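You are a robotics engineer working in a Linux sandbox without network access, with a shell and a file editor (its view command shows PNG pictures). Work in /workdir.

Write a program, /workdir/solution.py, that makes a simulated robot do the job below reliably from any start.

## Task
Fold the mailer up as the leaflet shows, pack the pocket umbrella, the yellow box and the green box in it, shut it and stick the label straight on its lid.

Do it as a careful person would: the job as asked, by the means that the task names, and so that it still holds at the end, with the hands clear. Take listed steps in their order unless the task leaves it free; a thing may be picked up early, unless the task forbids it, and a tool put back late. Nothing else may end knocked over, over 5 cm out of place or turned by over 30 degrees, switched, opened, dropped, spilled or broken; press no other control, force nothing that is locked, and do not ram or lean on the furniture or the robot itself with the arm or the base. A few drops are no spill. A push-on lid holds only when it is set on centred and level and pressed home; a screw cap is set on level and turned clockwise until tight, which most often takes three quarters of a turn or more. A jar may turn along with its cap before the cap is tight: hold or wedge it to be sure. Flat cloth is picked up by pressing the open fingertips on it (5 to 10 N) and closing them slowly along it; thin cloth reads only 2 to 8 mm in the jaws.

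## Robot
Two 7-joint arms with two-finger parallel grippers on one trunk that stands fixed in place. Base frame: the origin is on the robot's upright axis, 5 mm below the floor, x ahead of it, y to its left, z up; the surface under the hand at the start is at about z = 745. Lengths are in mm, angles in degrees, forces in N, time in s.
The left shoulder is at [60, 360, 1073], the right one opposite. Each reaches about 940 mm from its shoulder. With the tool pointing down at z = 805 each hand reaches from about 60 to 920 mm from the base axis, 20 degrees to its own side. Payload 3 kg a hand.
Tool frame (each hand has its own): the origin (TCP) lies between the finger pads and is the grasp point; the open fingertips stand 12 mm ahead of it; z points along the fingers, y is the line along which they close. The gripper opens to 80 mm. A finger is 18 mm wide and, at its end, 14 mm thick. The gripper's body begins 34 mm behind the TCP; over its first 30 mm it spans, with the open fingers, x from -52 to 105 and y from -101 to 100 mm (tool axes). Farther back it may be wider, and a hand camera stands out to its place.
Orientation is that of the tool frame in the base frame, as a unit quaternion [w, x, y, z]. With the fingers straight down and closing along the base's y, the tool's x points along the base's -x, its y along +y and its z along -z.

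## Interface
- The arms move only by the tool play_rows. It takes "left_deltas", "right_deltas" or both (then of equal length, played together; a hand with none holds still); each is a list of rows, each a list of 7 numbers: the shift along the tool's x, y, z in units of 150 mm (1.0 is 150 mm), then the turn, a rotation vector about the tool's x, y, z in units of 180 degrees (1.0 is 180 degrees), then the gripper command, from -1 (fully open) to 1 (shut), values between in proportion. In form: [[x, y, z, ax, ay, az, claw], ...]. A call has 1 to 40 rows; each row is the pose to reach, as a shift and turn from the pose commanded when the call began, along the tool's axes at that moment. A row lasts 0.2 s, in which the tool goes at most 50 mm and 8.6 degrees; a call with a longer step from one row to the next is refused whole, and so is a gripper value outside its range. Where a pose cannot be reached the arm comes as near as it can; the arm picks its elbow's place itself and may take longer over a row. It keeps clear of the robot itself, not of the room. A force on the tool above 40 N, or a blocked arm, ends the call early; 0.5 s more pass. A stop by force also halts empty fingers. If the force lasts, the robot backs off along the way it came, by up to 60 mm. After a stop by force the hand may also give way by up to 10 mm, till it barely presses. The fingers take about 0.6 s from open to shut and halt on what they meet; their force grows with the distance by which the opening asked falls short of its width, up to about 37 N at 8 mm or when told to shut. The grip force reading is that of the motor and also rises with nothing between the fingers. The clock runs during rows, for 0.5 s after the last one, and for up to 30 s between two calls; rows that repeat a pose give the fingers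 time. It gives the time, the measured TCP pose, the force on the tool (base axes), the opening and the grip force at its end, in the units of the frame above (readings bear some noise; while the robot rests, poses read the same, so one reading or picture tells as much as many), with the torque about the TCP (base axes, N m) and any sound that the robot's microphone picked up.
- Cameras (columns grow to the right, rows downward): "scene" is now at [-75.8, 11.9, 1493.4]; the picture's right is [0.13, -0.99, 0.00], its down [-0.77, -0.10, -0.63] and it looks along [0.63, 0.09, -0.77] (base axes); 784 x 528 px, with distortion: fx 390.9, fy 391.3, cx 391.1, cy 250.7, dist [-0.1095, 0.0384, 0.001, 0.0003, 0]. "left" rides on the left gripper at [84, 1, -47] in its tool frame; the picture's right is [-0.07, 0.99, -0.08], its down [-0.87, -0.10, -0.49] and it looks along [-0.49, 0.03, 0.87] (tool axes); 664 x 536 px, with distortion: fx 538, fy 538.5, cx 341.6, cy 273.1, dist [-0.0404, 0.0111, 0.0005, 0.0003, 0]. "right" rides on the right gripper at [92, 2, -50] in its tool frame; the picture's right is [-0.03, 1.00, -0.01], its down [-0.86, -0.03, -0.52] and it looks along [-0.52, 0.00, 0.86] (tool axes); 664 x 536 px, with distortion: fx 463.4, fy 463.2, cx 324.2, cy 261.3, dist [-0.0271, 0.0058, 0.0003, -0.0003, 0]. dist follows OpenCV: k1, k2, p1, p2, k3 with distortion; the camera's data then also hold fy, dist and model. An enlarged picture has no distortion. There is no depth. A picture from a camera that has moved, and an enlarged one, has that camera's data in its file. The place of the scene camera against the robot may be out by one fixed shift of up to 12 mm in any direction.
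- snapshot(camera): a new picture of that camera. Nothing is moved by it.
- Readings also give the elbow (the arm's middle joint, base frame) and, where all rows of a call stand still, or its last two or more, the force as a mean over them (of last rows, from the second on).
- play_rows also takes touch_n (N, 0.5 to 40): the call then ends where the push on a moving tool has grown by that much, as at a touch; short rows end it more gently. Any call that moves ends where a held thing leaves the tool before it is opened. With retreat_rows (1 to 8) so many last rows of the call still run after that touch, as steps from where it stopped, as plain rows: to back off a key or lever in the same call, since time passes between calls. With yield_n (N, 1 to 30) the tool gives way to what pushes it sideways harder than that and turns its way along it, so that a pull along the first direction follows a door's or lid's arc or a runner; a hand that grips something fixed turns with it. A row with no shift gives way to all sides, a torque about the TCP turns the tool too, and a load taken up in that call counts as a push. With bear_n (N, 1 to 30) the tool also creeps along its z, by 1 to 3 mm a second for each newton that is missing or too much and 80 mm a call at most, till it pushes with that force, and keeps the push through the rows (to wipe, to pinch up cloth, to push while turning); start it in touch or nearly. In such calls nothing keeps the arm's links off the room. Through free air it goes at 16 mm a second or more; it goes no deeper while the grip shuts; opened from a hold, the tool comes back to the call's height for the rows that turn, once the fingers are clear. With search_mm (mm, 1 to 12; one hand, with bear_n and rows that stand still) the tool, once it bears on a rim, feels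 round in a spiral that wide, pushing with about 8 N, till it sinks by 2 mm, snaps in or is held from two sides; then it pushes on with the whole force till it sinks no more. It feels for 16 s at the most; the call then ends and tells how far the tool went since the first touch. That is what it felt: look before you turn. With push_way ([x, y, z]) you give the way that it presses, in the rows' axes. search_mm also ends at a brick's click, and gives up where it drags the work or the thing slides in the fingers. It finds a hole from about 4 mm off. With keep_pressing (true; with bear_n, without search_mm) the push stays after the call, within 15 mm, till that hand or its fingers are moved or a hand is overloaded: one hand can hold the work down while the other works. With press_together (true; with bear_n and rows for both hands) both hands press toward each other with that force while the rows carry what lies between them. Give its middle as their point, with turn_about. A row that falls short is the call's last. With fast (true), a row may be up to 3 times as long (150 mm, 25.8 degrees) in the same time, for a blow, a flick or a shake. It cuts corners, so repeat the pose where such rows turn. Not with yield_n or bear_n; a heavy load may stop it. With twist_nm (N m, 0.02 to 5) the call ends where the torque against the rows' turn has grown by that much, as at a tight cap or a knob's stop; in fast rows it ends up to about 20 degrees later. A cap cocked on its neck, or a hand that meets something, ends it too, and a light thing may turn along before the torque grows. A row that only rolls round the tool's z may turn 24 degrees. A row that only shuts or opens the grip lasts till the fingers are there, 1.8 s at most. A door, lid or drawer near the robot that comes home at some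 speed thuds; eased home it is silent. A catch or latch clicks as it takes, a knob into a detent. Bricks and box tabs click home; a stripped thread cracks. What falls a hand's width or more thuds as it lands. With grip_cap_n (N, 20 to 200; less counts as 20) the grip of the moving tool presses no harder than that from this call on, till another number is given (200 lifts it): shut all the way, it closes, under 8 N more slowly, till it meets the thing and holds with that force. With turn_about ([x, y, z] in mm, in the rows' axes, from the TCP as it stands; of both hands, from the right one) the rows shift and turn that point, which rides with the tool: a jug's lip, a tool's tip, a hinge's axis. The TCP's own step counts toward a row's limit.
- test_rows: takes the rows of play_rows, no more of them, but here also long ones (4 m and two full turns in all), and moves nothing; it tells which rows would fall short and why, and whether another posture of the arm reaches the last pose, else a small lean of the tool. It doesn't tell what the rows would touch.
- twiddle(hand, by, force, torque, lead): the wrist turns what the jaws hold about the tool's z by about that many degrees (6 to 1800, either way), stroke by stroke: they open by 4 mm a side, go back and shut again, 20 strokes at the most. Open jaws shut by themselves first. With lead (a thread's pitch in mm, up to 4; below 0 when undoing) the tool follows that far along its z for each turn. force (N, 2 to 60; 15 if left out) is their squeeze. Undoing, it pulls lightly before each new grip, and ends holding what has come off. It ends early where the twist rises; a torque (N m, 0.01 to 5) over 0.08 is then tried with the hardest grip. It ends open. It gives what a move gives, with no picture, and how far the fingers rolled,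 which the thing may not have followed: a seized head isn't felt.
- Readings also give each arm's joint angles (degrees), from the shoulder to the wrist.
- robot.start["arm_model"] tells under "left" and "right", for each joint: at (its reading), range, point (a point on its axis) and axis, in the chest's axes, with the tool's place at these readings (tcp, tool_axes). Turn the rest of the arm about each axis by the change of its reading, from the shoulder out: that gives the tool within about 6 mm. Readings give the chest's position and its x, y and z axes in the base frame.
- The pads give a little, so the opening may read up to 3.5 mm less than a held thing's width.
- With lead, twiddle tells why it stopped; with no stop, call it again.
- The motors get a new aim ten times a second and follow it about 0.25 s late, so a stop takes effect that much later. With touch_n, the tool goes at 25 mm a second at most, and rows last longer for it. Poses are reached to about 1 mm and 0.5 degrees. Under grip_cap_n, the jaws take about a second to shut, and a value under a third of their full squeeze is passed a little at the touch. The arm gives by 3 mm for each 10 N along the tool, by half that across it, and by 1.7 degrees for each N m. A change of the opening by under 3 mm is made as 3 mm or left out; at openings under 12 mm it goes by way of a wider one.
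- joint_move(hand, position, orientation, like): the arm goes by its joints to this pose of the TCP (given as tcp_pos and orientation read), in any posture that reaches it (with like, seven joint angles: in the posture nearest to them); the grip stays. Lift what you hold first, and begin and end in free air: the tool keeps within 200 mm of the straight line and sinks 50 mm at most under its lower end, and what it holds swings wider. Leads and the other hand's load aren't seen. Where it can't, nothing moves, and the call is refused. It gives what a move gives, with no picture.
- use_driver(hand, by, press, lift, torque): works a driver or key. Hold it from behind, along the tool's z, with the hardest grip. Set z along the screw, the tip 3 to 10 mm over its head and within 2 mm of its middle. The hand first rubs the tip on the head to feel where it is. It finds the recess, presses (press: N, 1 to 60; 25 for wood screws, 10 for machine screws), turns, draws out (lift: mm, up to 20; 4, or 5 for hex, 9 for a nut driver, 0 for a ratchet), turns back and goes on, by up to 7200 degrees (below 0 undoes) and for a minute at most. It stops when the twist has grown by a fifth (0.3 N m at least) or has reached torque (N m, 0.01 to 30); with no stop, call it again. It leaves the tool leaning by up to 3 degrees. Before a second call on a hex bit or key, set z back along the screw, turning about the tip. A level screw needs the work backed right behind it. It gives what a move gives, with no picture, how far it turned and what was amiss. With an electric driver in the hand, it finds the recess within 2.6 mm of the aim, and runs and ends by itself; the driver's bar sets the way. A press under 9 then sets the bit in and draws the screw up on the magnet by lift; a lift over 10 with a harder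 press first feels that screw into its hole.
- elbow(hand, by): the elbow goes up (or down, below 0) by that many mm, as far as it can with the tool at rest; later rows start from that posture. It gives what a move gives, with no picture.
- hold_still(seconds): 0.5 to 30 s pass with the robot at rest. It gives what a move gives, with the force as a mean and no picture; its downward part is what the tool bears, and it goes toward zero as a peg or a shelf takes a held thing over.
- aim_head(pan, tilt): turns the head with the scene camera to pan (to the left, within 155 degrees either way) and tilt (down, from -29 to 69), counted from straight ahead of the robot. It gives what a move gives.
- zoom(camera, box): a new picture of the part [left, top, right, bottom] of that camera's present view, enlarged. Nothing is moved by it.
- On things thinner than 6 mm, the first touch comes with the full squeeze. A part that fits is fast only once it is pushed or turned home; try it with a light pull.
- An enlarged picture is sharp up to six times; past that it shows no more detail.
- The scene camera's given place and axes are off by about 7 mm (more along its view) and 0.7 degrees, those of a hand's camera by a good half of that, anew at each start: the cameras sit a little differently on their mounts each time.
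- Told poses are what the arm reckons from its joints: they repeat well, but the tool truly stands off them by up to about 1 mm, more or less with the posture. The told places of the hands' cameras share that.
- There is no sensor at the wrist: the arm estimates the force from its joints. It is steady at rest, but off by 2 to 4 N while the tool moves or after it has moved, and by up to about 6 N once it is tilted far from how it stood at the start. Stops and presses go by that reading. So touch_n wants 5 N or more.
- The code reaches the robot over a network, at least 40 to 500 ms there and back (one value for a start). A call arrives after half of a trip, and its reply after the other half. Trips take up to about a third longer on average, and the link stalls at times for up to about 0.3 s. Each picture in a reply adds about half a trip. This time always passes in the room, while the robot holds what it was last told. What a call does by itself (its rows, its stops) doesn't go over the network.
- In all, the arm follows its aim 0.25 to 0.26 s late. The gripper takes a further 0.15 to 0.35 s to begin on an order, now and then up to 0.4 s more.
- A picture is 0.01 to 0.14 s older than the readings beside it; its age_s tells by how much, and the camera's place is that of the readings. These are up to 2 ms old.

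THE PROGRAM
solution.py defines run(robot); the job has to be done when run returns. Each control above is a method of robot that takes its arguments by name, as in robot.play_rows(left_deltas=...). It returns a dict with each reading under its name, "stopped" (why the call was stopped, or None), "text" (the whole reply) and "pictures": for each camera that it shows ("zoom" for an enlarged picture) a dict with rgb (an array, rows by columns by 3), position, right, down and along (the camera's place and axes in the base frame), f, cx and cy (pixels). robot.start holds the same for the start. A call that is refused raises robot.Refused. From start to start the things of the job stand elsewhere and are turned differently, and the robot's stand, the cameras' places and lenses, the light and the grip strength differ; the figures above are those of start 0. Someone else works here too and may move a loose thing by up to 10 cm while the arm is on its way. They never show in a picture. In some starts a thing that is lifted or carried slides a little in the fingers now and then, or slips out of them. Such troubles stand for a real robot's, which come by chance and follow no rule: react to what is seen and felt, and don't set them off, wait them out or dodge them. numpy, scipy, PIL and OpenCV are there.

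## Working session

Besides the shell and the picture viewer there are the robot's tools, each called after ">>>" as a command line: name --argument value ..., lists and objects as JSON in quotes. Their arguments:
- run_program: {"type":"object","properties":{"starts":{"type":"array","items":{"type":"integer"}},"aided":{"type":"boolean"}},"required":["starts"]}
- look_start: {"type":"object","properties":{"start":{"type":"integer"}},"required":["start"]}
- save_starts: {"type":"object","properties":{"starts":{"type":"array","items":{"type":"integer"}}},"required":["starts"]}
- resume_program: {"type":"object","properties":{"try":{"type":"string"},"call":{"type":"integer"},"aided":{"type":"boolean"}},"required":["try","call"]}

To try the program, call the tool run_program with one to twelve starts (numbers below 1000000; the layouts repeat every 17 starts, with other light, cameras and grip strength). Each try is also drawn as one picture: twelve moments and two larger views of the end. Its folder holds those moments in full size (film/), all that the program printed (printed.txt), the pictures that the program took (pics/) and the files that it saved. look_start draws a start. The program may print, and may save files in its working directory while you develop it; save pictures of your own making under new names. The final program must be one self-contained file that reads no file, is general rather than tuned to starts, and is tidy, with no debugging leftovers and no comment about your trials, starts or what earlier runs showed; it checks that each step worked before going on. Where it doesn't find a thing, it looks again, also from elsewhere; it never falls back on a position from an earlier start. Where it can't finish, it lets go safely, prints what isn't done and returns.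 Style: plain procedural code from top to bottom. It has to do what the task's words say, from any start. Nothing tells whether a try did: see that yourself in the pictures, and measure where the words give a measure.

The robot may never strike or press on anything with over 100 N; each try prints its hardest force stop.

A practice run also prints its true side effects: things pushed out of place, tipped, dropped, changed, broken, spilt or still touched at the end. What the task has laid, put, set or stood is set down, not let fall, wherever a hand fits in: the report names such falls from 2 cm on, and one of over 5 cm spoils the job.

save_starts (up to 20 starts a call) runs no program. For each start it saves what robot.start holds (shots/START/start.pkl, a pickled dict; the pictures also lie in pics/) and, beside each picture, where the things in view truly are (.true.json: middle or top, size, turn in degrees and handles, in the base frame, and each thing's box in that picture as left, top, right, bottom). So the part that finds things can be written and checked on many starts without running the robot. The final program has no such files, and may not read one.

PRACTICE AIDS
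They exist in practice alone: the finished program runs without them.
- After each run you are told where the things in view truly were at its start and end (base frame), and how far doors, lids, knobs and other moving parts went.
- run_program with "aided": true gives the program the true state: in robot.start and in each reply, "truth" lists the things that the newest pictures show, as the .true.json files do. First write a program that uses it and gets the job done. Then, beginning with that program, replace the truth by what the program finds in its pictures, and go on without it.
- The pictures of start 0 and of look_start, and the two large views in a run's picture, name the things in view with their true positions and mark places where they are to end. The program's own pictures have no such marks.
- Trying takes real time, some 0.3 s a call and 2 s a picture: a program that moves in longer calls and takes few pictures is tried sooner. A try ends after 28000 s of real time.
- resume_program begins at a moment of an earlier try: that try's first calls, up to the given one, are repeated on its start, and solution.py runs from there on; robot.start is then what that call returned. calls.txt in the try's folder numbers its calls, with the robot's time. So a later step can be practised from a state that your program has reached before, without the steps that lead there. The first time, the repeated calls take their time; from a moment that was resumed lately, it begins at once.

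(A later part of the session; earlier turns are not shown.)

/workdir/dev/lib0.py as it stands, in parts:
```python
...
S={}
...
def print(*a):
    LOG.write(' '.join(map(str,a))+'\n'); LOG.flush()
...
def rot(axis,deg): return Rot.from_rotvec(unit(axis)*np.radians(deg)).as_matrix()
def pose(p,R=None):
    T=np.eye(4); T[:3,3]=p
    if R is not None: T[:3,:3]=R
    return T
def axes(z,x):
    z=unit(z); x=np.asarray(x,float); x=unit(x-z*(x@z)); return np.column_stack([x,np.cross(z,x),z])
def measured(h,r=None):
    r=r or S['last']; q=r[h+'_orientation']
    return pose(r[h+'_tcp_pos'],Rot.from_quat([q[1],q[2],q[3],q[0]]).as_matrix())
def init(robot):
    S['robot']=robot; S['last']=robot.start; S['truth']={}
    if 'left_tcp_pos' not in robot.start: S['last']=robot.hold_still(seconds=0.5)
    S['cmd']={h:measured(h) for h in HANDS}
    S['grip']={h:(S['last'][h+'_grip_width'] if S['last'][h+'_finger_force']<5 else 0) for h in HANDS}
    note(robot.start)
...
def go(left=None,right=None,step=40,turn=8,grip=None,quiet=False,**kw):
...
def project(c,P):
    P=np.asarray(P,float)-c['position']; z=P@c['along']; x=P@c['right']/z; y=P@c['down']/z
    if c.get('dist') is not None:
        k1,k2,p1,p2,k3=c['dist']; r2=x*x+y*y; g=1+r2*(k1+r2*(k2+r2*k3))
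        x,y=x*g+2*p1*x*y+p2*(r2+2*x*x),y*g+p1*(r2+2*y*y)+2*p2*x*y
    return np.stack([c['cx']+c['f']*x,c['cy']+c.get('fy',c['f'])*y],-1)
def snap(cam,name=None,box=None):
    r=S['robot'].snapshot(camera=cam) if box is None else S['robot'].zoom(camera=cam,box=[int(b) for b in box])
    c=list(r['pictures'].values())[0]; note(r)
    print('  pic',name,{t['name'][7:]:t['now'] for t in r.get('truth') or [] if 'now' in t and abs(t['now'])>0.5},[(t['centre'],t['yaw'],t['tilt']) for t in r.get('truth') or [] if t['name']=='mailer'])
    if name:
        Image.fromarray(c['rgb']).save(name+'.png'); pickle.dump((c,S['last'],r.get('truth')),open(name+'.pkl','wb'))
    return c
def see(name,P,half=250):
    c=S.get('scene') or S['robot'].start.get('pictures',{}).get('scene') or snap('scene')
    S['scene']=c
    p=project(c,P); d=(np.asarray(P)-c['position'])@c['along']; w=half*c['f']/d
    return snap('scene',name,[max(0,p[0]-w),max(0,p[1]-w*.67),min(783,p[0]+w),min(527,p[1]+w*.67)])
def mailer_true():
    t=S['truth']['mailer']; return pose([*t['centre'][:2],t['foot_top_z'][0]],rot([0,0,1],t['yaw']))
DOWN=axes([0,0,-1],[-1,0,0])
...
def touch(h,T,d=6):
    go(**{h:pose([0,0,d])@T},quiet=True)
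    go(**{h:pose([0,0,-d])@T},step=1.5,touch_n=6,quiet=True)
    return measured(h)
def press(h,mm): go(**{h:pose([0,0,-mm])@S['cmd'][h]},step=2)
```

>>> resume_program --try "012_start15" --call 21 --aided true

```text
start 15: the program ran to its end; ended at 118 s after 35 calls; force stops 0; side effects: um box is still touched; picture: runs/013_start15/film.png
truly, at the start (base frame, mm): mailer middle [533.0, 74.0, 734.0], turned -84.0 degrees; pocket umbrella middle [733.0, 348.0, 745.0], turned -75.0 degrees; mailer inside top [537.0, 74.0, 735.0], turned -84.0 degrees; yellow box middle [611.0, -193.0, 744.0], turned 61.0 degrees; green box middle [427.0, 300.0, 745.0], turned 76.0 degrees; label middle [691.0, -352.0, 807.0], turned -93.0 degrees; mailer left inner wall middle [512.0, 269.0, 734.0], turned to 0.0 degrees (shut 90.0, open 0.0); mailer left front ear middle [431.0, 191.0, 734.0], turned to -0.0 degrees (shut 90.0, open 0.0); mailer left wall top middle [515.0, 238.0, 734.0], turned to 0.0 degrees (shut 90.0, open 0.0); mailer left outer wall middle [519.0, 206.0, 734.0], turned to 0.0 degrees (shut 90.0, open 0.0); mailer left back ear middle [608.0, 210.0, 734.0], turned to 0.0 degrees (shut 90.0, open 0.0); mailer front wall middle [443.0, 64.0, 734.0], turned to 0.0 degrees (shut 90.0, open 0.0); mailer right inner wall middle [553.0, -122.0, 734.0], turned to 0.0 degrees (shut 90.0, open 0.0); mailer back wall middle [623.0, 83.0, 734.0], turned to -0.0 degrees (shut 90.0, open 0.0); mailer right wall top middle [550.0, -90.0, 734.0], turned to 0.0 degrees (shut 90.0, open 0.0); label feeder middle [728.0, -354.0, 770.0], turned -93.0 degrees
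truly, at the end (base frame, mm): mailer middle [508.0, 75.0, 734.0], turned -94.0 degrees; pocket umbrella middle [733.0, 348.0, 745.0], turned -75.0 degrees; mailer inside top [512.0, 75.0, 735.0], turned -94.0 degrees; yellow box middle [611.0, -193.0, 744.0], turned 61.0 degrees; green box middle [410.0, 305.0, 745.0], turned 74.0 degrees; mailer front wall middle [430.0, 81.0, 757.0], turned to 54.4 degrees (shut 90.0, open 0.0); mailer right outer wall middle [498.0, -57.0, 734.0], turned to 0.0 degrees (shut 90.0, open 0.0); mailer right front ear middle [421.0, -46.0, 757.0], turned to 0.0 degrees (shut 90.0, open 0.0); mailer back wall middle [598.0, 69.0, 734.0], turned to -0.0 degrees (shut 90.0, open 0.0); mailer left front ear middle [440.0, 208.0, 757.0], turned to 0.0 degrees (shut 90.0, open 0.0); mailer right wall top middle [496.0, -89.0, 734.0], turned to -0.0 degrees (shut 90.0, open 0.0); mailer right back ear middle [588.0, -58.0, 734.0], turned to 0.0 degrees (shut 90.0, open 0.0); mailer left outer wall middle [517.0, 208.0, 734.0], turned to -0.0 degrees (shut 90.0, open 0.0); mailer right inner wall middle [493.0, -121.0, 734.0], turned to -0.0 degrees (shut 90.0, open 0.0); mailer left back ear middle [606.0, 196.0, 734.0], turned to 0.0 degrees (shut 90.0, open 0.0); mailer left wall top middle [520.0, 240.0, 734.0], turned to 0.1 degrees (shut 90.0, open 0.0)
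truly, parts that move: mailer left inner wall turns from 90 (shut) to 0 (open) degrees: 0 at the start, 0 to 0 on the way, 0 at the end; mailer left front ear turns from 90 (shut) to 0 (open) degrees: -0 at the start, -0 to -0 on the way, 0 at the end; mailer left wall top turns from 90 (shut) to 0 (open) degrees: 0 at the start, 0 to 0.1 on the way, 0.1 at the end; mailer left outer wall turns from 90 (shut) to 0 (open) degrees: 0 at the start, 0 to 0 on the way, -0 at the end; mailer left back ear turns from 90 (shut) to 0 (open) degrees: 0 at the start, 0 to 0 on the way, 0 at the end; mailer front wall turns from 90 (shut) to 0 (open) degrees: 0 at the start, 0 to 107.5 on the way, 54.4 at the end; mailer right inner wall turns from 90 (shut) to 0 (open) degrees: 0 at the start, 0 to 0 on the way, -0 at the end; mailer back wall turns from 90 (shut) to 0 (open) degrees: -0 at the start, -0 to -0 on the way, -0 at the end
```

```bash
cd /workdir/dev; ./lg
```

```text
/workdir/runs/013_start15
  pic None {} [([494.0, 78.0, 734.0], -87.0, 0)]
  pic None {} [([494.0, 78.0, 734.0], -87.0, 0)]
  RESYNC right (np.float64(6.774215821775889), np.float64(0.22908558653507008)) head pan, tilt: [2.8, 48.3]
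  t 33.9 r [475.6, 47.0, 772.2] err [0.2 0.3] F [-0.9, -1.0, 1.1] g 80.0  
  t 37.9 r [475.6, 47.8, 750.4] err [4.7 0.1] F [-7.2, -4.5, 13.6] g 80.0  
  t 43.7 l [336.8, 109.1, 794.1] err [0.9 0.2] F [-2.7, 1.2, 1.2] g 0.0  
  t 46.1 l [365.8, 111.6, 722.1] err [0.4 0.2] F [-1.1, 0.2, 0.0] g 0.0  
  t 47.7 l [368.0, 111.8, 745.6] err [1.2 0.2] F [-3.7, -0.1, -5.9] g 0.0  
  pic b0a {'front wall': 15.9} [([496.0, 78.0, 734.0], -87.0, 0)]
[-2.7, 0.2, 10.4]
  t 49.9 l [366.3, 111.3, 722.7] err [0.7 0.3] F [-1.8, 1.9, -1.3] g 0.0  
  pic b0b {'front wall': 3.0} [([496.0, 78.0, 734.0], -87.0, 0)]
  t 52.7 l [376.1, 112.1, 763.0] err [2.2 0.3] F [-6.0, 0.2, -3.4] g 0.0  
  pic b1a {'front wall': 34.3} [([498.0, 78.0, 734.0], -88.0, 0)]
[-1.6, 0.2, 9.8]
  t 55.7 l [366.1, 111.7, 722.1] err [0.4 0.3] F [-2.2, -0.5, 0.5] g 0.0  
  pic b1b {'front wall': 14.4} [([498.0, 78.0, 734.0], -88.0, 0)]
  t 59.3 l [389.4, 112.9, 774.2] err [2.  0.4] F [-6.5, 0.9, -3.5] g 0.0  
  pic b2a {'front wall': 49.4} [([501.0, 78.0, 734.0], -89.0, 0)]
[-0.5, 0.8, 10.5]
  t 63.0 l [366.4, 111.4, 722.3] err [0.4 0.3] F [-0.5, -0.5, 2.2] g 0.0  
  pic b2b {'front wall': 22.9} [([500.0, 78.0, 734.0], -89.0, 0)]
  t 67.9 l [411.8, 114.6, 781.6] err [2.6 0.3] F [-6.8, -0.9, -2.8] g 0.0  
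  pic b3a {'front wall': 68.5} [([506.0, 76.0, 734.0], -93.0, 0)]
[0.1, 0.8, 10.6]
  t 72.9 l [366.0, 111.1, 722.3] err [0.3 0.3] F [-1.9, 0.3, 0.3] g 0.0  
  pic b3b {'front wall': 33.5} [([505.0, 76.0, 734.0], -93.0, 0)]
  t 78.5 l [428.0, 113.7, 781.2] err [2.6 0.1] F [-5.4, 0.2, 3.7] g 0.0  
  pic b4a {'front wall': 84.7} [([508.0, 75.0, 734.0], -94.0, 0)]
[0.7, 0.3, 10.6]
  t 84.3 l [366.4, 111.4, 722.1] err [0.4 0.3] F [-1.3, -1.1, 0.3] g 0.0  
  pic b4b {'front wall': 42.4} [([508.0, 75.0, 734.0], -94.0, 0)]
  t 90.7 l [444.2, 114.7, 774.7] err [2.3 0.2] F [-6.5, -2.8, 4.8] g 0.0  
  pic b5a {'front wall': 107.5} [([508.0, 75.0, 734.0], -94.0, 0)]
[0.0, 0.4, 11.3]
  t 97.2 l [365.8, 111.5, 721.6] err [0.6 0.3] F [-0.9, -0.6, 1.0] g 0.0  
  pic b5b {'front wall': 54.4} [([508.0, 75.0, 734.0], -94.0, 0)]
  pic c {'front wall': 54.4} [([508.0, 75.0, 734.0], -94.0, 0)]
```

```bash
cd /workdir/dev; tail -1 ../runs/013_start15/calls.txt; cat > e4.py <<'E'
def run(robot):
    init(robot)
    P=np.array([430,75,760]); see(None,P,150)
    M=mailer_true(); zt=M[2,3]
    go(right=pose([0,0,40])@S['cmd']['right'],quiet=True)
    RR=axes([-0.7,0,-1],[-1,0,0])
    go(right=M@pose([85,55,40],RR),grip=50)
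    touch('right',M@pose([85,55,17.5],RR)); press('right',7)
    def F(v,w,t,u=-50):
        R=axes([0,np.sin(np.radians(t)),-np.cos(np.radians(t))],[0,1,0])
        return M@pose([u,v,w],R)@pose([-9,0,-12])
    def A(a,d=10):
        t=np.interp(a,[90,150],[45,0])
        b=np.radians(a); c=np.radians(max(a,90-t))
        return F(-61.6-57*np.cos(b)-1.5*np.sin(b)+d*np.cos(c),1.5+57*np.sin(b)-1.5*np.cos(b)-d*np.sin(c),t)
    go(left=[A(b) for b in np.arange(0,51,5)],step=10)
    for i,(a,w) in enumerate([(120,0),(120,0),(120,20),(140,0),(155,0),(165,0),(174,0)]):
        go(left=[A(b) for b in np.linspace(50,a,15)],step=10); see(f'b{i}a',P,150)
        if w: robot.hold_still(seconds=w)
        go(left=[A(b) for b in np.linspace(a,50,15)],step=10,quiet=True); see(f'b{i}b',P,150)
    go(left=pose([0,200,150])@S['cmd']['left'],right=pose([0,0,40])@S['cmd']['right'],quiet=True)
    for g,t,f,d in((0,0,10,[30,0,0]),(0,0,20,[0,30,0]),(80,0,20,[0,-30,0]),(80,0.6,15,[0,-30,0]),(80,0.6,15,[0,30,0]),(80,0.6,15,[-30,0,0]),(80,0.15,15,[30,0,0])):
        M=mailer_true(); RR=axes([-t,0,-1],[-1,0,0])
        go(right=M@pose([0,50,40],RR),grip=g,quiet=True)
        touch('right',M@pose([0,50,16],RR)); press('right',f/3)
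        go(right=pose(d)@S['cmd']['right'],step=3); print(g,t,f,d); see(None,P,150)
        go(right=pose([0,0,20])@S['cmd']['right'],quiet=True)
E
cat lib0.py e4.py > ../solution.py
```

```text
56 118.4 s zoom
```

>>> resume_program --try "013_start15" --call 54 --aided true

```text
start 15: the program ran to its end; ended at 247 s after 87 calls; force stops 3, the hardest at 52 N; side effects: none; picture: runs/014_start15/film.png
truly, at the start (base frame, mm): mailer middle [533.0, 74.0, 734.0], turned -84.0 degrees; pocket umbrella middle [733.0, 348.0, 745.0], turned -75.0 degrees; mailer inside top [537.0, 74.0, 735.0], turned -84.0 degrees; yellow box middle [611.0, -193.0, 744.0], turned 61.0 degrees; green box middle [427.0, 300.0, 745.0], turned 76.0 degrees; label middle [691.0, -352.0, 807.0], turned -93.0 degrees; mailer left inner wall middle [512.0, 269.0, 734.0], turned to 0.0 degrees (shut 90.0, open 0.0); mailer left front ear middle [431.0, 191.0, 734.0], turned to -0.0 degrees (shut 90.0, open 0.0); mailer left wall top middle [515.0, 238.0, 734.0], turned to 0.0 degrees (shut 90.0, open 0.0); mailer left outer wall middle [519.0, 206.0, 734.0], turned to 0.0 degrees (shut 90.0, open 0.0); mailer left back ear middle [608.0, 210.0, 734.0], turned to 0.0 degrees (shut 90.0, open 0.0); mailer front wall middle [443.0, 64.0, 734.0], turned to 0.0 degrees (shut 90.0, open 0.0); mailer right inner wall middle [553.0, -122.0, 734.0], turned to 0.0 degrees (shut 90.0, open 0.0); mailer back wall middle [623.0, 83.0, 734.0], turned to -0.0 degrees (shut 90.0, open 0.0); mailer right wall top middle [550.0, -90.0, 734.0], turned to 0.0 degrees (shut 90.0, open 0.0); label feeder middle [728.0, -354.0, 770.0], turned -93.0 degrees
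truly, at the end (base frame, mm): mailer middle [605.0, 61.0, 734.0], turned -114.0 degrees; pocket umbrella middle [733.0, 348.0, 745.0], turned -75.0 degrees; mailer inside top [609.0, 59.0, 736.0], turned -114.0 degrees; green box middle [410.0, 305.0, 745.0], turned 74.0 degrees; label middle [691.0, -352.0, 807.0], turned -93.0 degrees; mailer back wall middle [688.0, 25.0, 734.0], turned to -0.0 degrees (shut 90.0, open 0.0); mailer lid middle [769.0, -11.0, 734.0], turned to 0.0 degrees (shut 90.0, open 0.0); mailer left back ear middle [738.0, 142.0, 734.0], turned to 0.0 degrees (shut 90.0, open 0.0); mailer front wall middle [530.0, 94.0, 754.0], turned to 44.1 degrees (shut 90.0, open 0.0); mailer left outer wall middle [658.0, 182.0, 734.0], turned to 0.0 degrees (shut 90.0, open 0.0); mailer right lid wing middle [725.0, -115.0, 734.0], turned to 0.2 degrees (shut 90.0, open 0.0); mailer left lid wing middle [816.0, 93.0, 734.0], turned to 0.0 degrees (shut 90.0, open 0.0); mailer left wall top middle [671.0, 212.0, 734.0], turned to 0.1 degrees (shut 90.0, open 0.0); mailer left front ear middle [581.0, 210.0, 753.0], turned to 0.0 degrees (shut 90.0, open 0.0); mailer left inner wall middle [684.0, 241.0, 734.0], turned to 0.0 degrees (shut 90.0, open 0.0); mailer tuck flap middle [848.0, -45.0, 734.0], turned to -0.0 degrees (shut 90.0, open 0.0)
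truly, parts that move: mailer left inner wall turns from 90 (shut) to 0 (open) degrees: 0 at the start, 0 to 0 on the way, 0 at the end; mailer left front ear turns from 90 (shut) to 0 (open) degrees: -0 at the start, -0 to -0 on the way, 0 at the end; mailer left wall top turns from 90 (shut) to 0 (open) degrees: 0 at the start, 0 to 0.1 on the way, 0.1 at the end; mailer left outer wall turns from 90 (shut) to 0 (open) degrees: 0 at the start, 0 to 0 on the way, 0 at the end; mailer left back ear turns from 90 (shut) to 0 (open) degrees: 0 at the start, 0 to 0 on the way, 0 at the end; mailer front wall turns from 90 (shut) to 0 (open) degrees: 0 at the start, 0 to 107.5 on the way, 44.1 at the end; mailer right inner wall turns from 90 (shut) to 0 (open) degrees: 0 at the start, 0 to 0 on the way, 0 at the end; mailer back wall turns from 90 (shut) to 0 (open) degrees: -0 at the start, -0 to 0.1 on the way, -0 at the end
```

```bash
cd /workdir/dev; ./lg
```

```text
/workdir/runs/014_start15
  pic None {'front wall': 54.4} [([508.0, 75.0, 734.0], -94.0, 0)]
  pic None {'front wall': 54.4} [([508.0, 75.0, 734.0], -94.0, 0)]
  RESYNC right (np.float64(7.5604232685743105), np.float64(0.2541405613674018)) head pan, tilt: [2.8, 48.3]
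  t 101.8 r [557.4, -12.9, 773.3] err [1.6 0.5] F [0.2, -0.9, 0.8] g 50.0  
  t 106.1 r [557.7, -12.7, 750.4] err [6.7 0.2] F [-4.7, -2.3, 18.1] g 50.0  
  t 107.6 l [366.3, 120.0, 724.8] err [60.6  1.7] F [-4.7, -4.3, 0.3] g 9.0 stopped in row 5 (left hand): the force on the tool passed its limit at 49 N (the readings 
  t 109.0 l [367.0, 125.5, 732.4] err [105.1  19. ] F [-3.6, -0.3, -3.3] g 0.0 stopped in row 4 (left hand): the force on the tool passed its limit at 49 N (the readings 
  pic b0a {'front wall': 54.3} [([508.0, 75.0, 734.0], -94.0, 0)]
  pic b0b {'front wall': 54.3} [([508.0, 75.0, 734.0], -94.0, 0)]
  t 115.7 l [459.1, 128.8, 783.0] err [0.5 0.4] F [-2.8, -0.6, -0.9] g 0.0  
  pic b1a {'front wall': 62.1} [([546.0, 65.0, 734.0], -106.0, 0)]
  pic b1b {'front wall': 54.4} [([547.0, 65.0, 734.0], -106.0, 0)]
  t 123.7 l [459.5, 128.6, 782.7] err [0.2 0.5] F [-0.8, 1.0, 0.2] g 0.0  
  pic b2a {'front wall': 54.4} [([554.0, 63.0, 734.0], -107.0, 0)]
  pic b2b {'front wall': 54.4} [([554.0, 63.0, 734.0], -107.0, 0)]
  t 152.4 l [474.4, 127.5, 776.4] err [0.8 0.3] F [1.0, 0.1, -0.6] g 0.0  
  pic b3a {'front wall': 54.4} [([567.0, 60.0, 734.0], -108.0, 0)]
  pic b3b {'front wall': 54.4} [([567.0, 60.0, 734.0], -108.0, 0)]
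  t 160.5 l [482.8, 126.3, 768.4] err [1.8 0.4] F [-3.5, -0.3, 0.8] g 0.0  
  pic b4a {'front wall': 45.1} [([582.0, 57.0, 734.0], -108.0, 0)]
  pic b4b {'front wall': 45.0} [([582.0, 57.0, 734.0], -108.0, 0)]
  t 168.7 l [486.5, 126.9, 760.0] err [1.1 0.4] F [-2.6, 0.1, 0.7] g 0.0  
  pic b5a {'front wall': 45.6} [([586.0, 55.0, 734.0], -108.0, 0)]
  pic b5b {'front wall': 45.6} [([586.0, 55.0, 734.0], -108.0, 0)]
  t 177.1 l [487.9, 126.9, 752.4] err [0.7 0.5] F [-0.9, 0.5, -0.9] g 0.0  
  pic b6a {'front wall': 44.1} [([590.0, 54.0, 734.0], -108.0, 0)]
  pic b6b {'front wall': 44.1} [([590.0, 54.0, 734.0], -108.0, 0)]
  RESYNC right (np.float64(6.664082832618361), np.float64(0.1963534837948023)) stops so far: 3, the hardest at 52 N
  t 190.7 r [637.7, 39.5, 747.7] err [3.2 0. ] F [-2.1, -2.7, 6.5] g 0.0  
  t 193.3 r [665.9, 39.5, 747.9] err [3.9 0.1] F [-9.9, -3.0, 11.7] g 0.0  
0 0 10 [30, 0, 0]
  pic None {'front wall': 44.1} [([602.0, 55.0, 734.0], -110.0, 0)]
  t 199.7 r [648.5, 37.7, 747.6] err [6.6 0.1] F [-5.7, -4.9, 15.1] g 0.0  
  t 202.3 r [650.2, 65.5, 747.7] err [7.2 0.2] F [-1.7, -7.3, 13.1] g 0.0  
0 0 20 [0, 30, 0]
  pic None {'front wall': 44.1} [([603.0, 82.0, 734.0], -112.0, 0)]
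  t 209.1 r [649.8, 63.2, 747.6] err [6.5 0. ] F [-5.9, -3.6, 15.1] g 79.6  
  t 211.7 r [649.6, 37.0, 747.6] err [7.6 0.3] F [0.4, 3.5, 14.8] g 80.0  
80 0 20 [0, -30, 0]
  pic None {'front wall': 44.1} [([602.0, 59.0, 734.0], -112.0, 0)]
  t 218.0 r [649.8, 39.0, 750.4] err [4.7 0.1] F [0.1, -2.0, 12.2] g 80.0  
  t 220.6 r [649.0, 12.9, 750.5] err [6.3 0.4] F [-0.5, 4.7, 10.9] g 80.0  
80 0.6 15 [0, -30, 0]
  pic None {'front wall': 44.1} [([602.0, 35.0, 734.0], -112.0, 0)]
  t 226.1 r [647.9, 15.9, 750.5] err [4.7 0.2] F [-2.4, -1.5, 10.8] g 80.0  
  t 228.7 r [648.3, 43.7, 750.3] err [4.9 0. ] F [-1.4, -5.4, 9.9] g 80.0  
80 0.6 15 [0, 30, 0]
  pic None {'front wall': 44.1} [([605.0, 59.0, 734.0], -113.0, 0)]
  t 234.2 r [651.1, 39.8, 750.4] err [4.7 0.3] F [-2.3, -1.1, 11.3] g 80.0  
  t 236.8 r [622.8, 39.1, 750.5] err [5.1 0.7] F [4.4, 1.4, 9.6] g 79.6  
80 0.6 15 [-30, 0, 0]
  pic None {'front wall': 44.1} [([583.0, 59.0, 734.0], -114.0, 0)]
  t 243.1 r [627.2, 37.3, 748.7] err [4.8 0. ] F [-3.8, -4.5, 10.7] g 80.0  
  t 245.8 r [657.1, 38.6, 748.8] err [5.1 0. ] F [-4.0, -0.9, 12.7] g 79.6  
80 0.15 15 [30, 0, 0]
  pic None {'front wall': 44.1} [([605.0, 61.0, 734.0], -114.0, 0)]
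```

```bash
cd /workdir/dev; python3 - <<'E'
s=open('e4.py').read()
s=s.replace("go(left=[A(b) for b in np.arange(0,51,5)],step=10)","go(left=[pose([0,0,50])@S['cmd']['left'],A(40),A(50)],step=10,grip=0)")
s=s[:s.index("    go(left=pose([0,200,150])")]
open('e4.py','w').write(s)
E
cat lib0.py e4.py > ../solution.py
```

```text
(no output)
```

>>> resume_program --try "013_start15" --call 54 --aided true

```text
start 15: the program ran to its end; ended at 186 s after 37 calls; force stops 0; side effects: um box is still touched; um box back is still touched; picture: runs/015_start15/film.png
truly, at the start (base frame, mm): mailer middle [533.0, 74.0, 734.0], turned -84.0 degrees; pocket umbrella middle [733.0, 348.0, 745.0], turned -75.0 degrees; mailer inside top [537.0, 74.0, 735.0], turned -84.0 degrees; yellow box middle [611.0, -193.0, 744.0], turned 61.0 degrees; green box middle [427.0, 300.0, 745.0], turned 76.0 degrees; label middle [691.0, -352.0, 807.0], turned -93.0 degrees; mailer left inner wall middle [512.0, 269.0, 734.0], turned to 0.0 degrees (shut 90.0, open 0.0); mailer left front ear middle [431.0, 191.0, 734.0], turned to -0.0 degrees (shut 90.0, open 0.0); mailer left wall top middle [515.0, 238.0, 734.0], turned to 0.0 degrees (shut 90.0, open 0.0); mailer left outer wall middle [519.0, 206.0, 734.0], turned to 0.0 degrees (shut 90.0, open 0.0); mailer left back ear middle [608.0, 210.0, 734.0], turned to 0.0 degrees (shut 90.0, open 0.0); mailer front wall middle [443.0, 64.0, 734.0], turned to 0.0 degrees (shut 90.0, open 0.0); mailer right inner wall middle [553.0, -122.0, 734.0], turned to 0.0 degrees (shut 90.0, open 0.0); mailer back wall middle [623.0, 83.0, 734.0], turned to -0.0 degrees (shut 90.0, open 0.0); mailer right wall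 top middle [550.0, -90.0, 734.0], turned to 0.0 degrees (shut 90.0, open 0.0); label feeder middle [728.0, -354.0, 770.0], turned -93.0 degrees
truly, at the end (base frame, mm): mailer middle [543.0, 80.0, 734.0], turned -112.0 degrees; pocket umbrella middle [733.0, 348.0, 745.0], turned -75.0 degrees; mailer inside top [546.0, 79.0, 735.0], turned -112.0 degrees; yellow box middle [611.0, -193.0, 744.0], turned 61.0 degrees; green box middle [410.0, 305.0, 745.0], turned 74.0 degrees; label middle [691.0, -352.0, 807.0], turned -93.0 degrees; mailer right outer wall middle [493.0, -43.0, 734.0], turned to 0.5 degrees (shut 90.0, open 0.0); mailer front wall middle [476.0, 107.0, 761.0], turned to 68.9 degrees (shut 90.0, open 0.0); mailer back wall middle [627.0, 46.0, 734.0], turned to -0.0 degrees (shut 90.0, open 0.0); mailer right wall top middle [481.0, -73.0, 734.0], turned to -0.0 degrees (shut 90.0, open 0.0); mailer right inner wall middle [469.0, -102.0, 735.0], turned to -0.0 degrees (shut 90.0, open 0.0); mailer right front ear middle [428.0, -11.0, 760.0], turned to -1.1 degrees (shut 90.0, open 0.0); mailer left front ear middle [524.0, 225.0, 760.0], turned to 0.0 degrees (shut 90.0, open 0.0); mailer lid middle [709.0, 13.0, 734.0], turned to 0.0 degrees (shut 90.0, open 0.0); mailer left outer wall middle [592.0, 203.0, 734.0], turned to 0.0 degrees (shut 90.0, open 0.0); mailer left back ear middle [673.0, 165.0, 734.0], turned to 0.0 degrees (shut 90.0, open 0.0)
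truly, parts that move: mailer left inner wall turns from 90 (shut) to 0 (open) degrees: 0 at the start, 0 to 0 on the way, 0 at the end; mailer left front ear turns from 90 (shut) to 0 (open) degrees: -0 at the start, -0 to -0 on the way, 0 at the end; mailer left wall top turns from 90 (shut) to 0 (open) degrees: 0 at the start, 0 to 0.1 on the way, -0 at the end; mailer left outer wall turns from 90 (shut) to 0 (open) degrees: 0 at the start, 0 to 0 on the way, 0 at the end; mailer left back ear turns from 90 (shut) to 0 (open) degrees: 0 at the start, 0 to 0 on the way, 0 at the end; mailer front wall turns from 90 (shut) to 0 (open) degrees: 0 at the start, 0 to 120.5 on the way, 68.9 at the end; mailer right inner wall turns from 90 (shut) to 0 (open) degrees: 0 at the start, 0 to 0 on the way, -0 at the end; mailer back wall turns from 90 (shut) to 0 (open) degrees: -0 at the start, -0 to -0 on the way, -0 at the end
```

```bash
cd /workdir/dev; ./lg
```

```text
/workdir/runs/015_start15
  pic None {'front wall': 54.4} [([508.0, 75.0, 734.0], -94.0, 0)]
  pic None {'front wall': 54.4} [([508.0, 75.0, 734.0], -94.0, 0)]
  RESYNC right (np.float64(6.356886030125108), np.float64(0.2541405613674018)) head pan, tilt: [2.8, 48.3]
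  t 101.9 r [556.9, -13.2, 772.6] err [0.7 0.1] F [-0.2, -1.0, 1.1] g 50.0  
  t 106.1 r [556.8, -13.4, 750.4] err [6.7 0.3] F [-3.7, -2.8, 18.4] g 50.0  
  t 108.7 l [404.1, 132.6, 770.8] err [0.3 0.3] F [-2.8, -0.7, -0.9] g 0.0  
  t 112.3 l [458.3, 129.0, 783.0] err [1.2 0.3] F [-5.1, 0.8, -0.4] g 0.0  
  pic b0a {'front wall': 107.1, 'right front ear': -1.4} [([515.0, 77.0, 734.0], -98.0, 0)]
  pic b0b {'front wall': 58.1, 'right front ear': -1.4} [([515.0, 78.0, 734.0], -98.0, 0)]
  t 120.6 l [458.5, 129.3, 782.8] err [1.1 0.1] F [-4.6, 0.5, 0.4] g 0.0  
  pic b1a {'front wall': 106.6, 'right front ear': -1.4} [([516.0, 78.0, 734.0], -98.0, 0)]
  pic b1b {'front wall': 59.7, 'right front ear': -1.4} [([516.0, 78.0, 734.0], -98.0, 0)]
  t 128.6 l [458.8, 128.9, 783.0] err [0.7 0.2] F [-4.1, 1.7, 0.1] g 0.0  
  pic b2a {'front wall': 106.4, 'right front ear': -1.4} [([516.0, 78.0, 734.0], -98.0, 0)]
  pic b2b {'front wall': 61.9, 'right front ear': -1.4} [([516.0, 78.0, 734.0], -98.0, 0)]
  t 157.2 l [473.4, 128.2, 775.5] err [1.4 0.4] F [-7.6, 0.2, 3.6] g 0.0  
  pic b3a {'front wall': 113.2, 'right front ear': -9.3} [([525.0, 79.0, 734.0], -102.0, 0)]
  pic b3b {'front wall': 64.0, 'right front ear': -1.0} [([525.0, 79.0, 734.0], -103.0, 0)]
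  t 165.3 l [482.1, 126.7, 769.1] err [2.5 0.4] F [-5.4, 1.5, 4.9] g 0.0  
  pic b4a {'front wall': 119.3, 'right front ear': -9.3} [([531.0, 79.0, 734.0], -106.0, 0)]
  pic b4b {'front wall': 66.8, 'right front ear': -1.1} [([532.0, 80.0, 734.0], -107.0, 0)]
  t 173.4 l [484.5, 127.1, 760.9] err [2.3 0.4] F [-8.9, 1.1, 3.0] g 0.0  
  pic b5a {'front wall': 120.3, 'right front ear': -6.3} [([536.0, 80.0, 734.0], -108.0, 0)]
  pic b5b {'front wall': 68.4, 'right front ear': -1.1} [([539.0, 80.0, 734.0], -110.0, 0)]
  t 181.8 l [485.7, 127.8, 754.5] err [3.4 0.6] F [-6.4, 5.5, 7.7] g 0.0  
  pic b6a {'front wall': 117.5, 'right front ear': -1.1} [([541.0, 80.0, 734.0], -111.0, 0)]
  pic b6b {'front wall': 68.9, 'right front ear': -1.1} [([543.0, 80.0, 734.0], -112.0, 0)]
```

```bash
cd /workdir/dev; cat > e5.py <<'E'
def run(robot):
    init(robot)
    P=np.array([450,75,760]); see(None,P,150)
    go(left=pose([0,0,100])@S['cmd']['left'],right=pose([0,0,60])@S['cmd']['right'],quiet=True)
    go(right=pose([500,-300,950],DOWN),quiet=True); see(None,P,150)
    M=mailer_true(); zt=M[2,3]
    def A(a,r=42,u=-35):
        b=np.radians(a); d=np.array([0,-np.cos(b),np.sin(b)])
        return M@pose(np.array([u,-61.6,1.5])+r*d,axes(-d,[1,0,0]))
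    go(left=[A(55,100),A(55)],grip=24); go(left=[A(55)]*2,grip=0)
    def tq(): print('   tq',S['last']['left_wrist_torque'])
    for i,a in enumerate([70,90,107,90,70,60,107,120,130,70,130,70,130,55,130,55,130,55,130]):
        last=55 if i==0 else last
        go(left=[A(b) for b in np.linspace(last,a,int(abs(a-last)/5)+2)[1:]],step=10); tq(); see(f'b{i:02d}',P,150); last=a
        if i in(8,10,12,14,18):
            go(left=[A(b) for b in np.linspace(a,80,10)],step=10,quiet=True); go(left=[A(80)]*2,grip=40,quiet=True); see(None,P,150); go(left=[A(80)]*2,grip=0,quiet=True); last=80
E
cat lib0.py e5.py > ../solution.py
```

```text
(no output)
```

>>> resume_program --try "013_start15" --call 54 --aided true

```text
start 15: the program ran to its end; ended at 185 s after 65 calls; force stops 0; side effects: um box front is still touched; picture: runs/016_start15/film.png
truly, at the start (base frame, mm): mailer middle [533.0, 74.0, 734.0], turned -84.0 degrees; pocket umbrella middle [733.0, 348.0, 745.0], turned -75.0 degrees; mailer inside top [537.0, 74.0, 735.0], turned -84.0 degrees; yellow box middle [611.0, -193.0, 744.0], turned 61.0 degrees; green box middle [427.0, 300.0, 745.0], turned 76.0 degrees; label middle [691.0, -352.0, 807.0], turned -93.0 degrees; mailer left inner wall middle [512.0, 269.0, 734.0], turned to 0.0 degrees (shut 90.0, open 0.0); mailer left front ear middle [431.0, 191.0, 734.0], turned to -0.0 degrees (shut 90.0, open 0.0); mailer left wall top middle [515.0, 238.0, 734.0], turned to 0.0 degrees (shut 90.0, open 0.0); mailer left outer wall middle [519.0, 206.0, 734.0], turned to 0.0 degrees (shut 90.0, open 0.0); mailer left back ear middle [608.0, 210.0, 734.0], turned to 0.0 degrees (shut 90.0, open 0.0); mailer front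 wall middle [443.0, 64.0, 734.0], turned to 0.0 degrees (shut 90.0, open 0.0); mailer right inner wall middle [553.0, -122.0, 734.0], turned to 0.0 degrees (shut 90.0, open 0.0); mailer back wall middle [623.0, 83.0, 734.0], turned to -0.0 degrees (shut 90.0, open 0.0); mailer right wall top middle [550.0, -90.0, 734.0], turned to 0.0 degrees (shut 90.0, open 0.0); label feeder middle [728.0, -354.0, 770.0], turned -93.0 degrees
truly, at the end (base frame, mm): mailer middle [508.0, 76.0, 734.0], turned -94.0 degrees; pocket umbrella middle [733.0, 348.0, 745.0], turned -75.0 degrees; yellow box middle [611.0, -193.0, 744.0], turned 61.0 degrees; green box middle [410.0, 305.0, 745.0], turned 74.0 degrees; label middle [691.0, -352.0, 807.0], turned -93.0 degrees; mailer front wall middle [442.0, 81.0, 762.0], turned to 80.0 degrees (shut 90.0, open 0.0); mailer left front ear middle [451.0, 208.0, 761.0], turned to 0.0 degrees (shut 90.0, open 0.0); mailer left outer wall middle [518.0, 209.0, 734.0], turned to 0.1 degrees (shut 90.0, open 0.0); mailer right front ear middle [433.0, -46.0, 761.0], turned to 0.0 degrees (shut 90.0, open 0.0); mailer back wall middle [599.0, 70.0, 734.0], turned to -0.0 degrees (shut 90.0, open 0.0); mailer right outer wall middle [499.0, -56.0, 734.0], turned to 0.0 degrees (shut 90.0, open 0.0); mailer right wall top middle [496.0, -88.0, 734.0], turned to -0.0 degrees (shut 90.0, open 0.0); mailer right back ear middle [588.0, -57.0, 734.0], turned to 0.1 degrees (shut 90.0, open 0.0); mailer right inner wall middle [494.0, -120.0, 734.0], turned to -0.0 degrees (shut 90.0, open 0.0); mailer lid middle [687.0, 64.0, 734.0], turned to 0.1 degrees (shut 90.0, open 0.0); mailer right lid wing middle [680.0, -50.0, 734.0], turned to 0.1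 degrees (shut 90.0, open 0.0)
truly, parts that move: mailer left inner wall turns from 90 (shut) to 0 (open) degrees: 0 at the start, 0 to 0 on the way, 0 at the end; mailer left front ear turns from 90 (shut) to 0 (open) degrees: -0 at the start, -0 to -0 on the way, 0 at the end; mailer left wall top turns from 90 (shut) to 0 (open) degrees: 0 at the start, 0 to 0.1 on the way, 0 at the end; mailer left outer wall turns from 90 (shut) to 0 (open) degrees: 0 at the start, 0 to 0.2 on the way, 0.1 at the end; mailer left back ear turns from 90 (shut) to 0 (open) degrees: 0 at the start, 0 to 0.2 on the way, 0.2 at the end; mailer front wall turns from 90 (shut) to 0 (open) degrees: 0 at the start, 0 to 129.2 on the way, 80 at the end; mailer right inner wall turns from 90 (shut) to 0 (open) degrees: 0 at the start, 0 to 0 on the way, -0 at the end; mailer back wall turns from 90 (shut) to 0 (open) degrees: -0 at the start, -0 to 0.5 on the way, -0 at the end
```

```bash
cd /workdir/dev; ./lg | sed 's/ l \[[^]]*\]//' | tr -d '\n' | sed 's/  t /\n/g'
```

```text
/workdir/runs/016_start15  pic None {'front wall': 54.4} [([508.0, 75.0, 734.0], -94.0, 0)]  pic None {'front wall': 54.4} [([508.0, 75.0, 734.0], -94.0, 0)]  RESYNC right (np.float64(6.0373835392494515), np.float64(0.12327714493603532)) head pan, tilt: [2.8, 48.3]  pic None {'front wall': 54.4} [([508.0, 75.0, 734.0], -94.0, 0)]
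105.2 err [0.5 0.2] F [-2.4, -1.7, 1.5] g 24.0  
106.6 err [0.9 0.3] F [-1.3, -0.7, 0.7] g 2.8  
108.0 err [0.8 0.2] F [-1.8, 0.7, -0.9] g 2.8     tq [0.03, -0.43, 0.0]  pic b00 {'front wall': 69.8} [([507.0, 75.0, 734.0], -94.0, 0)]
110.0 err [0.7 0.3] F [-3.6, -1.2, 0.4] g 2.8     tq [0.2, -0.4, -0.04]  pic b01 {'front wall': 89.2} [([509.0, 75.0, 734.0], -94.0, 0)]
111.8 err [1.3 0.5] F [-1.5, 0.4, -0.1] g 2.8     tq [0.04, -0.17, -0.05]  pic b02 {'front wall': 106.3} [([509.0, 75.0, 734.0], -94.0, 0)]
113.6 err [0.3 0.1] F [-1.4, 0.0, 0.6] g 2.8     tq [0.02, -0.01, 0.2]  pic b03 {'front wall': 89.8} [([507.0, 75.0, 734.0], -94.0, 0)]
115.7 err [0.7 0.2] F [-1.5, 1.4, 0.0] g 2.8     tq [-0.05, -0.25, 0.19]  pic b04 {'front wall': 70.0} [([508.0, 75.0, 734.0], -94.0, 0)]
117.3 err [0.7 0.2] F [-1.8, -0.1, 1.7] g 2.8     tq [0.02, -0.19, 0.12]  pic b05 {'front wall': 59.7} [([508.0, 75.0, 734.0], -94.0, 0)]
120.3 err [1.2 0.3] F [0.0, -0.6, 0.0] g 2.8     tq [-0.14, -0.03, -0.1]  pic b06 {'front wall': 106.1} [([508.0, 75.0, 734.0], -94.0, 0)]
122.0 err [1.  0.3] F [1.0, -0.6, 0.3] g 2.6     tq [0.0, 0.06, -0.16]  pic b07 {'front wall': 119.3} [([508.0, 76.0, 734.0], -94.0, 0)]
123.6 err [1.6 0.8] F [0.0, 3.1, 4.2] g 2.8     tq [-0.08, -0.24, 0.06]  pic b08 {'front wall': 128.4} [([509.0, 75.0, 735.0], -94.0, 1)]  pic None {'front wall': 69.5} [([508.0, 75.0, 734.0], -94.0, 0)]
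130.9 err [0.2 0.3] F [-0.7, 2.2, -0.2] g 2.8     tq [-0.04, -0.21, 0.17]  pic b09 {'front wall': 69.9} [([508.0, 75.0, 734.0], -94.0, 0)]
134.5 err [1.5 0.8] F [0.5, 0.6, 2.6] g 2.8     tq [-0.29, -0.22, -0.3]  pic b10 {'front wall': 128.6} [([509.0, 75.0, 735.0], -94.0, 1)]  pic None {'front wall': 72.2} [([508.0, 75.0, 734.0], -94.0, 0)]
141.7 err [0.7 0.2] F [-2.0, -1.4, 1.3] g 2.8     tq [0.15, -0.31, 0.06]  pic b11 {'front wall': 69.8} [([508.0, 75.0, 734.0], -94.0, 0)]
145.4 err [1.4 0.8] F [2.6, 1.7, 2.5] g 2.8     tq [0.0, 0.37, -0.13]  pic b12 {'front wall': 128.6} [([509.0, 75.0, 734.0], -94.0, 0)]  pic None {'front wall': 73.8} [([508.0, 75.0, 734.0], -94.0, 0)]
153.4 err [1.4 0.2] F [-0.5, -1.2, 1.4] g 2.8     tq [0.14, -0.61, 0.06]  pic b13 {'front wall': 54.8} [([509.0, 76.0, 734.0], -94.0, 0)]
157.7 err [1.9 0.5] F [1.0, 1.5, 4.4] g 2.8     tq [-0.39, -0.2, -0.03]  pic b14 {'front wall': 129.2} [([508.0, 76.0, 734.0], -94.0, 0)]  pic None {'front wall': 74.8} [([508.0, 76.0, 734.0], -94.0, 0)]
165.5 err [0.8 0.4] F [-1.2, 0.3, -0.5] g 2.8     tq [0.34, -0.25, 0.18]  pic b15 {'front wall': 55.1} [([508.0, 76.0, 734.0], -94.0, 0)]
169.7 err [1.7 0.6] F [0.7, 0.1, 2.2] g 2.8     tq [-0.06, -0.03, -0.12]  pic b16 {'front wall': 128.6} [([509.0, 76.0, 734.0], -94.0, 0)]
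173.9 err [1.1 0.2] F [-1.7, 0.6, 3.7] g 2.8     tq [0.09, -0.11, 0.22]  pic b17 {'front wall': 55.0} [([508.0, 76.0, 734.0], -94.0, 0)]
178.3 err [1.7 0.7] F [-1.7, 0.6, 2.6] g 2.8     tq [-0.27, -0.4, -0.13]  pic b18 {'front wall': 128.7} [([508.0, 76.0, 734.0], -94.0, 0)]  pic None {'front wall': 75.5} [([508.0, 76.0, 734.0], -94.0, 0)]
```

```bash
cd /workdir/dev
cat > e6.py <<'E'
def run(robot):
    init(robot)
    M=mailer_true(); zt=M[2,3]
    c=robot.start['pictures']['left']; T=measured('left'); C=np.linalg.inv(T)@pose(c['position'],np.column_stack([c['right'],c['down'],c['along']]))
    C[:3,:3]=Rot.from_matrix(C[:3,:3]).as_matrix()
    go(right=pose([500,-450,1000],DOWN))
    for i,(u,v,w) in enumerate([(0,80,480),(-120,-20,260),(-80,190,260)]):
        go(left=M@pose([u,v,w],axes([0,0,-1],[-1,0,0]))@np.linalg.inv(C)); snap('left',f'a{i}')
E
cat lib0.py e6.py > ../solution.py
```

```text
(no output)
```

>>> run_program --starts '[14]' --aided true

```text
start 14: the program ran to its end; ended at 11 s after 7 calls; force stops 0; side effects: none; picture: runs/017_start14/film.png
truly, at the start (base frame, mm): mailer middle [429.0, -67.0, 748.0], turned -90.0 degrees; pocket umbrella middle [711.0, 260.0, 760.0], turned 83.0 degrees; mailer inside top [433.0, -67.0, 750.0], turned -90.0 degrees; yellow box middle [376.0, -401.0, 758.0], turned 104.0 degrees; green box middle [483.0, 343.0, 759.0], turned 50.0 degrees; label middle [503.0, -400.0, 822.0], turned -118.0 degrees; mailer right back ear middle [519.0, -194.0, 748.0], turned to 0.0 degrees (shut 90.0, open 0.0); label feeder middle [537.0, -418.0, 784.0], turned -118.0 degrees; mailer right inner wall middle [430.0, -264.0, 748.0], turned to 0.0 degrees (shut 90.0, open 0.0); mailer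 right wall top middle [430.0, -232.0, 748.0], turned to 0.0 degrees (shut 90.0, open 0.0); mailer right lid wing middle [610.0, -180.0, 748.0], turned to 0.0 degrees (shut 90.0, open 0.0); mailer right outer wall middle [430.0, -200.0, 748.0], turned to 0.0 degrees (shut 90.0, open 0.0); mailer back wall middle [520.0, -67.0, 748.0], turned to -0.0 degrees (shut 90.0, open 0.0); mailer right front ear middle [340.0, -195.0, 748.0], turned to -0.0 degrees (shut 90.0, open 0.0); mailer lid middle [609.0, -66.0, 748.0], turned to -0.0 degrees (shut 90.0, open 0.0); mailer left back ear middle [518.0, 60.0, 748.0], turned to 0.0 degrees (shut 90.0, open 0.0)
truly, at the end (base frame, mm): mailer middle [429.0, -67.0, 748.0], turned -90.0 degrees; pocket umbrella middle [711.0, 260.0, 760.0], turned 83.0 degrees; mailer inside top [433.0, -67.0, 750.0], turned -90.0 degrees; yellow box middle [376.0, -401.0, 758.0], turned 104.0 degrees; green box middle [483.0, 343.0, 759.0], turned 50.0 degrees; label middle [503.0, -400.0, 822.0], turned -118.0 degrees; mailer left lid wing middle [609.0, 47.0, 748.0], turned to 0.0 degrees (shut 90.0, open 0.0); mailer tuck flap middle [694.0, -66.0, 748.0], turned to -0.0 degrees (shut 90.0, open 0.0); mailer lid middle [609.0, -66.0, 748.0], turned to -0.0 degrees (shut 90.0, open 0.0); label feeder middle [537.0, -418.0, 784.0], turned -118.0 degrees; leaflet middle [859.0, -85.0, 879.0], turned -88.0 degrees; mailer left back ear middle [518.0, 60.0, 748.0], turned to 0.0 degrees (shut 90.0, open 0.0); mailer back wall middle [520.0, -67.0, 748.0], turned to -0.0 degrees (shut 90.0, open 0.0); mailer right lid wing middle [610.0, -180.0, 748.0], turned to 0.0 degrees (shut 90.0, open 0.0); mailer left outer wall middle [429.0, 65.0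, 748.0], turned to 0.0 degrees (shut 90.0, open 0.0); mailer left wall top middle [428.0, 98.0, 748.0], turned to 0.0 degrees (shut 90.0, open 0.0)
truly, parts that move: mailer right back ear turns from 90 (shut) to 0 (open) degrees: 0 at the start, 0 to 0 on the way, 0 at the end; mailer right inner wall turns from 90 (shut) to 0 (open) degrees: 0 at the start, 0 to 0 on the way, 0 at the end; mailer right wall top turns from 90 (shut) to 0 (open) degrees: 0 at the start, 0 to 0 on the way, 0 at the end; mailer right lid wing turns from 90 (shut) to 0 (open) degrees: 0 at the start, 0 to 0 on the way, 0 at the end; mailer right outer wall turns from 90 (shut) to 0 (open) degrees: 0 at the start, 0 to 0 on the way, 0 at the end; mailer back wall turns from 90 (shut) to 0 (open) degrees: -0 at the start, -0 to -0 on the way, -0 at the end; mailer right front ear turns from 90 (shut) to 0 (open) degrees: -0 at the start, -0 to -0 on the way, -0 at the end; mailer lid turns from 90 (shut) to 0 (open) degrees: -0 at the start, -0 to -0 on the way, -0 at the end
```

```bash
cd /workdir/dev; ./lg; cat > rect.py <<'E'
exec(open('lib0.py').read())
import cv2,glob
d=sorted(glob.glob('../runs/017*'))[0]
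M=pose([429.4,-67,747],rot([0,0,1],-89.8))
outs=[]
for n,(u0,u1,v0,v1) in (('a1',(-240,20,-130,130)),('a2',(-170,20,50,310))):
    c,r,t=pickle.load(open(f'{d}/{n}.pkl','rb')); k=3.6
    U,V=np.meshgrid(np.arange(u0,u1,1/k),np.arange(v1,v0,-1/k))
    P=np.stack([U,V,U*0+3],-1)@M[:3,:3].T+M[:3,3]; p=project(c,P).astype('f4')
    im=cv2.remap(c['rgb'],p[...,0],p[...,1],cv2.INTER_CUBIC); im=np.clip(im*(255/np.percentile(im,99)),0,255).astype('u1')
    for u in range(u0,u1,10):
        for v in range(v0,v1,10): cv2.circle(im,(int((u-u0)*k),int((v1-v)*k)),2 if u%50==0 and v%50==0 else 0,(0,0,255),-1)
    for u in range(-200,1,50): cv2.putText(im,str(u),(int((u-u0)*k),12),0,.4,(0,0,255))
    for v in range(-100,301,50): cv2.putText(im,str(v),(0,int((v1-v)*k)),0,.4,(0,0,255))
    outs.append(im)
Image.fromarray(np.hstack(outs)).save('../pics/v.png')
E
python3 rect.py
```

```text
/workdir/runs/017_start14
  t 2.5 r [500.0, -449.1, 999.9] err [0.9 0. ] F [-0.2, -0.2, -1.3] g 80.0  
  RESYNC left (np.float64(4.851110827351074), np.float64(0.7807097513756495)) head pan, tilt: [-4.6, 51.3]
  t 4.7 l [564.3, -58.1, 1136.9] err [4.9 0.8] F [0.8, 0.5, -2.3] g 80.0  
  pic a0 {} [([429.0, -67.0, 748.0], -90.0, 0)]
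  t 7.7 l [466.9, 59.5, 920.8] err [2.1 0.3] F [1.6, -1.4, -0.7] g 80.0  
  pic a1 {} [([429.0, -67.0, 748.0], -90.0, 0)]
  RESYNC left (np.float64(7.564452401347305), np.float64(0.23277265724808974)) head pan, tilt: [-4.6, 51.3]
  t 10.4 l [668.8, 20.2, 920.2] err [7.6 0.2] F [1.4, 0.9, -1.6] g 80.0  
  pic a2 {} [([429.0, -67.0, 748.0], -90.0, 0)]
```

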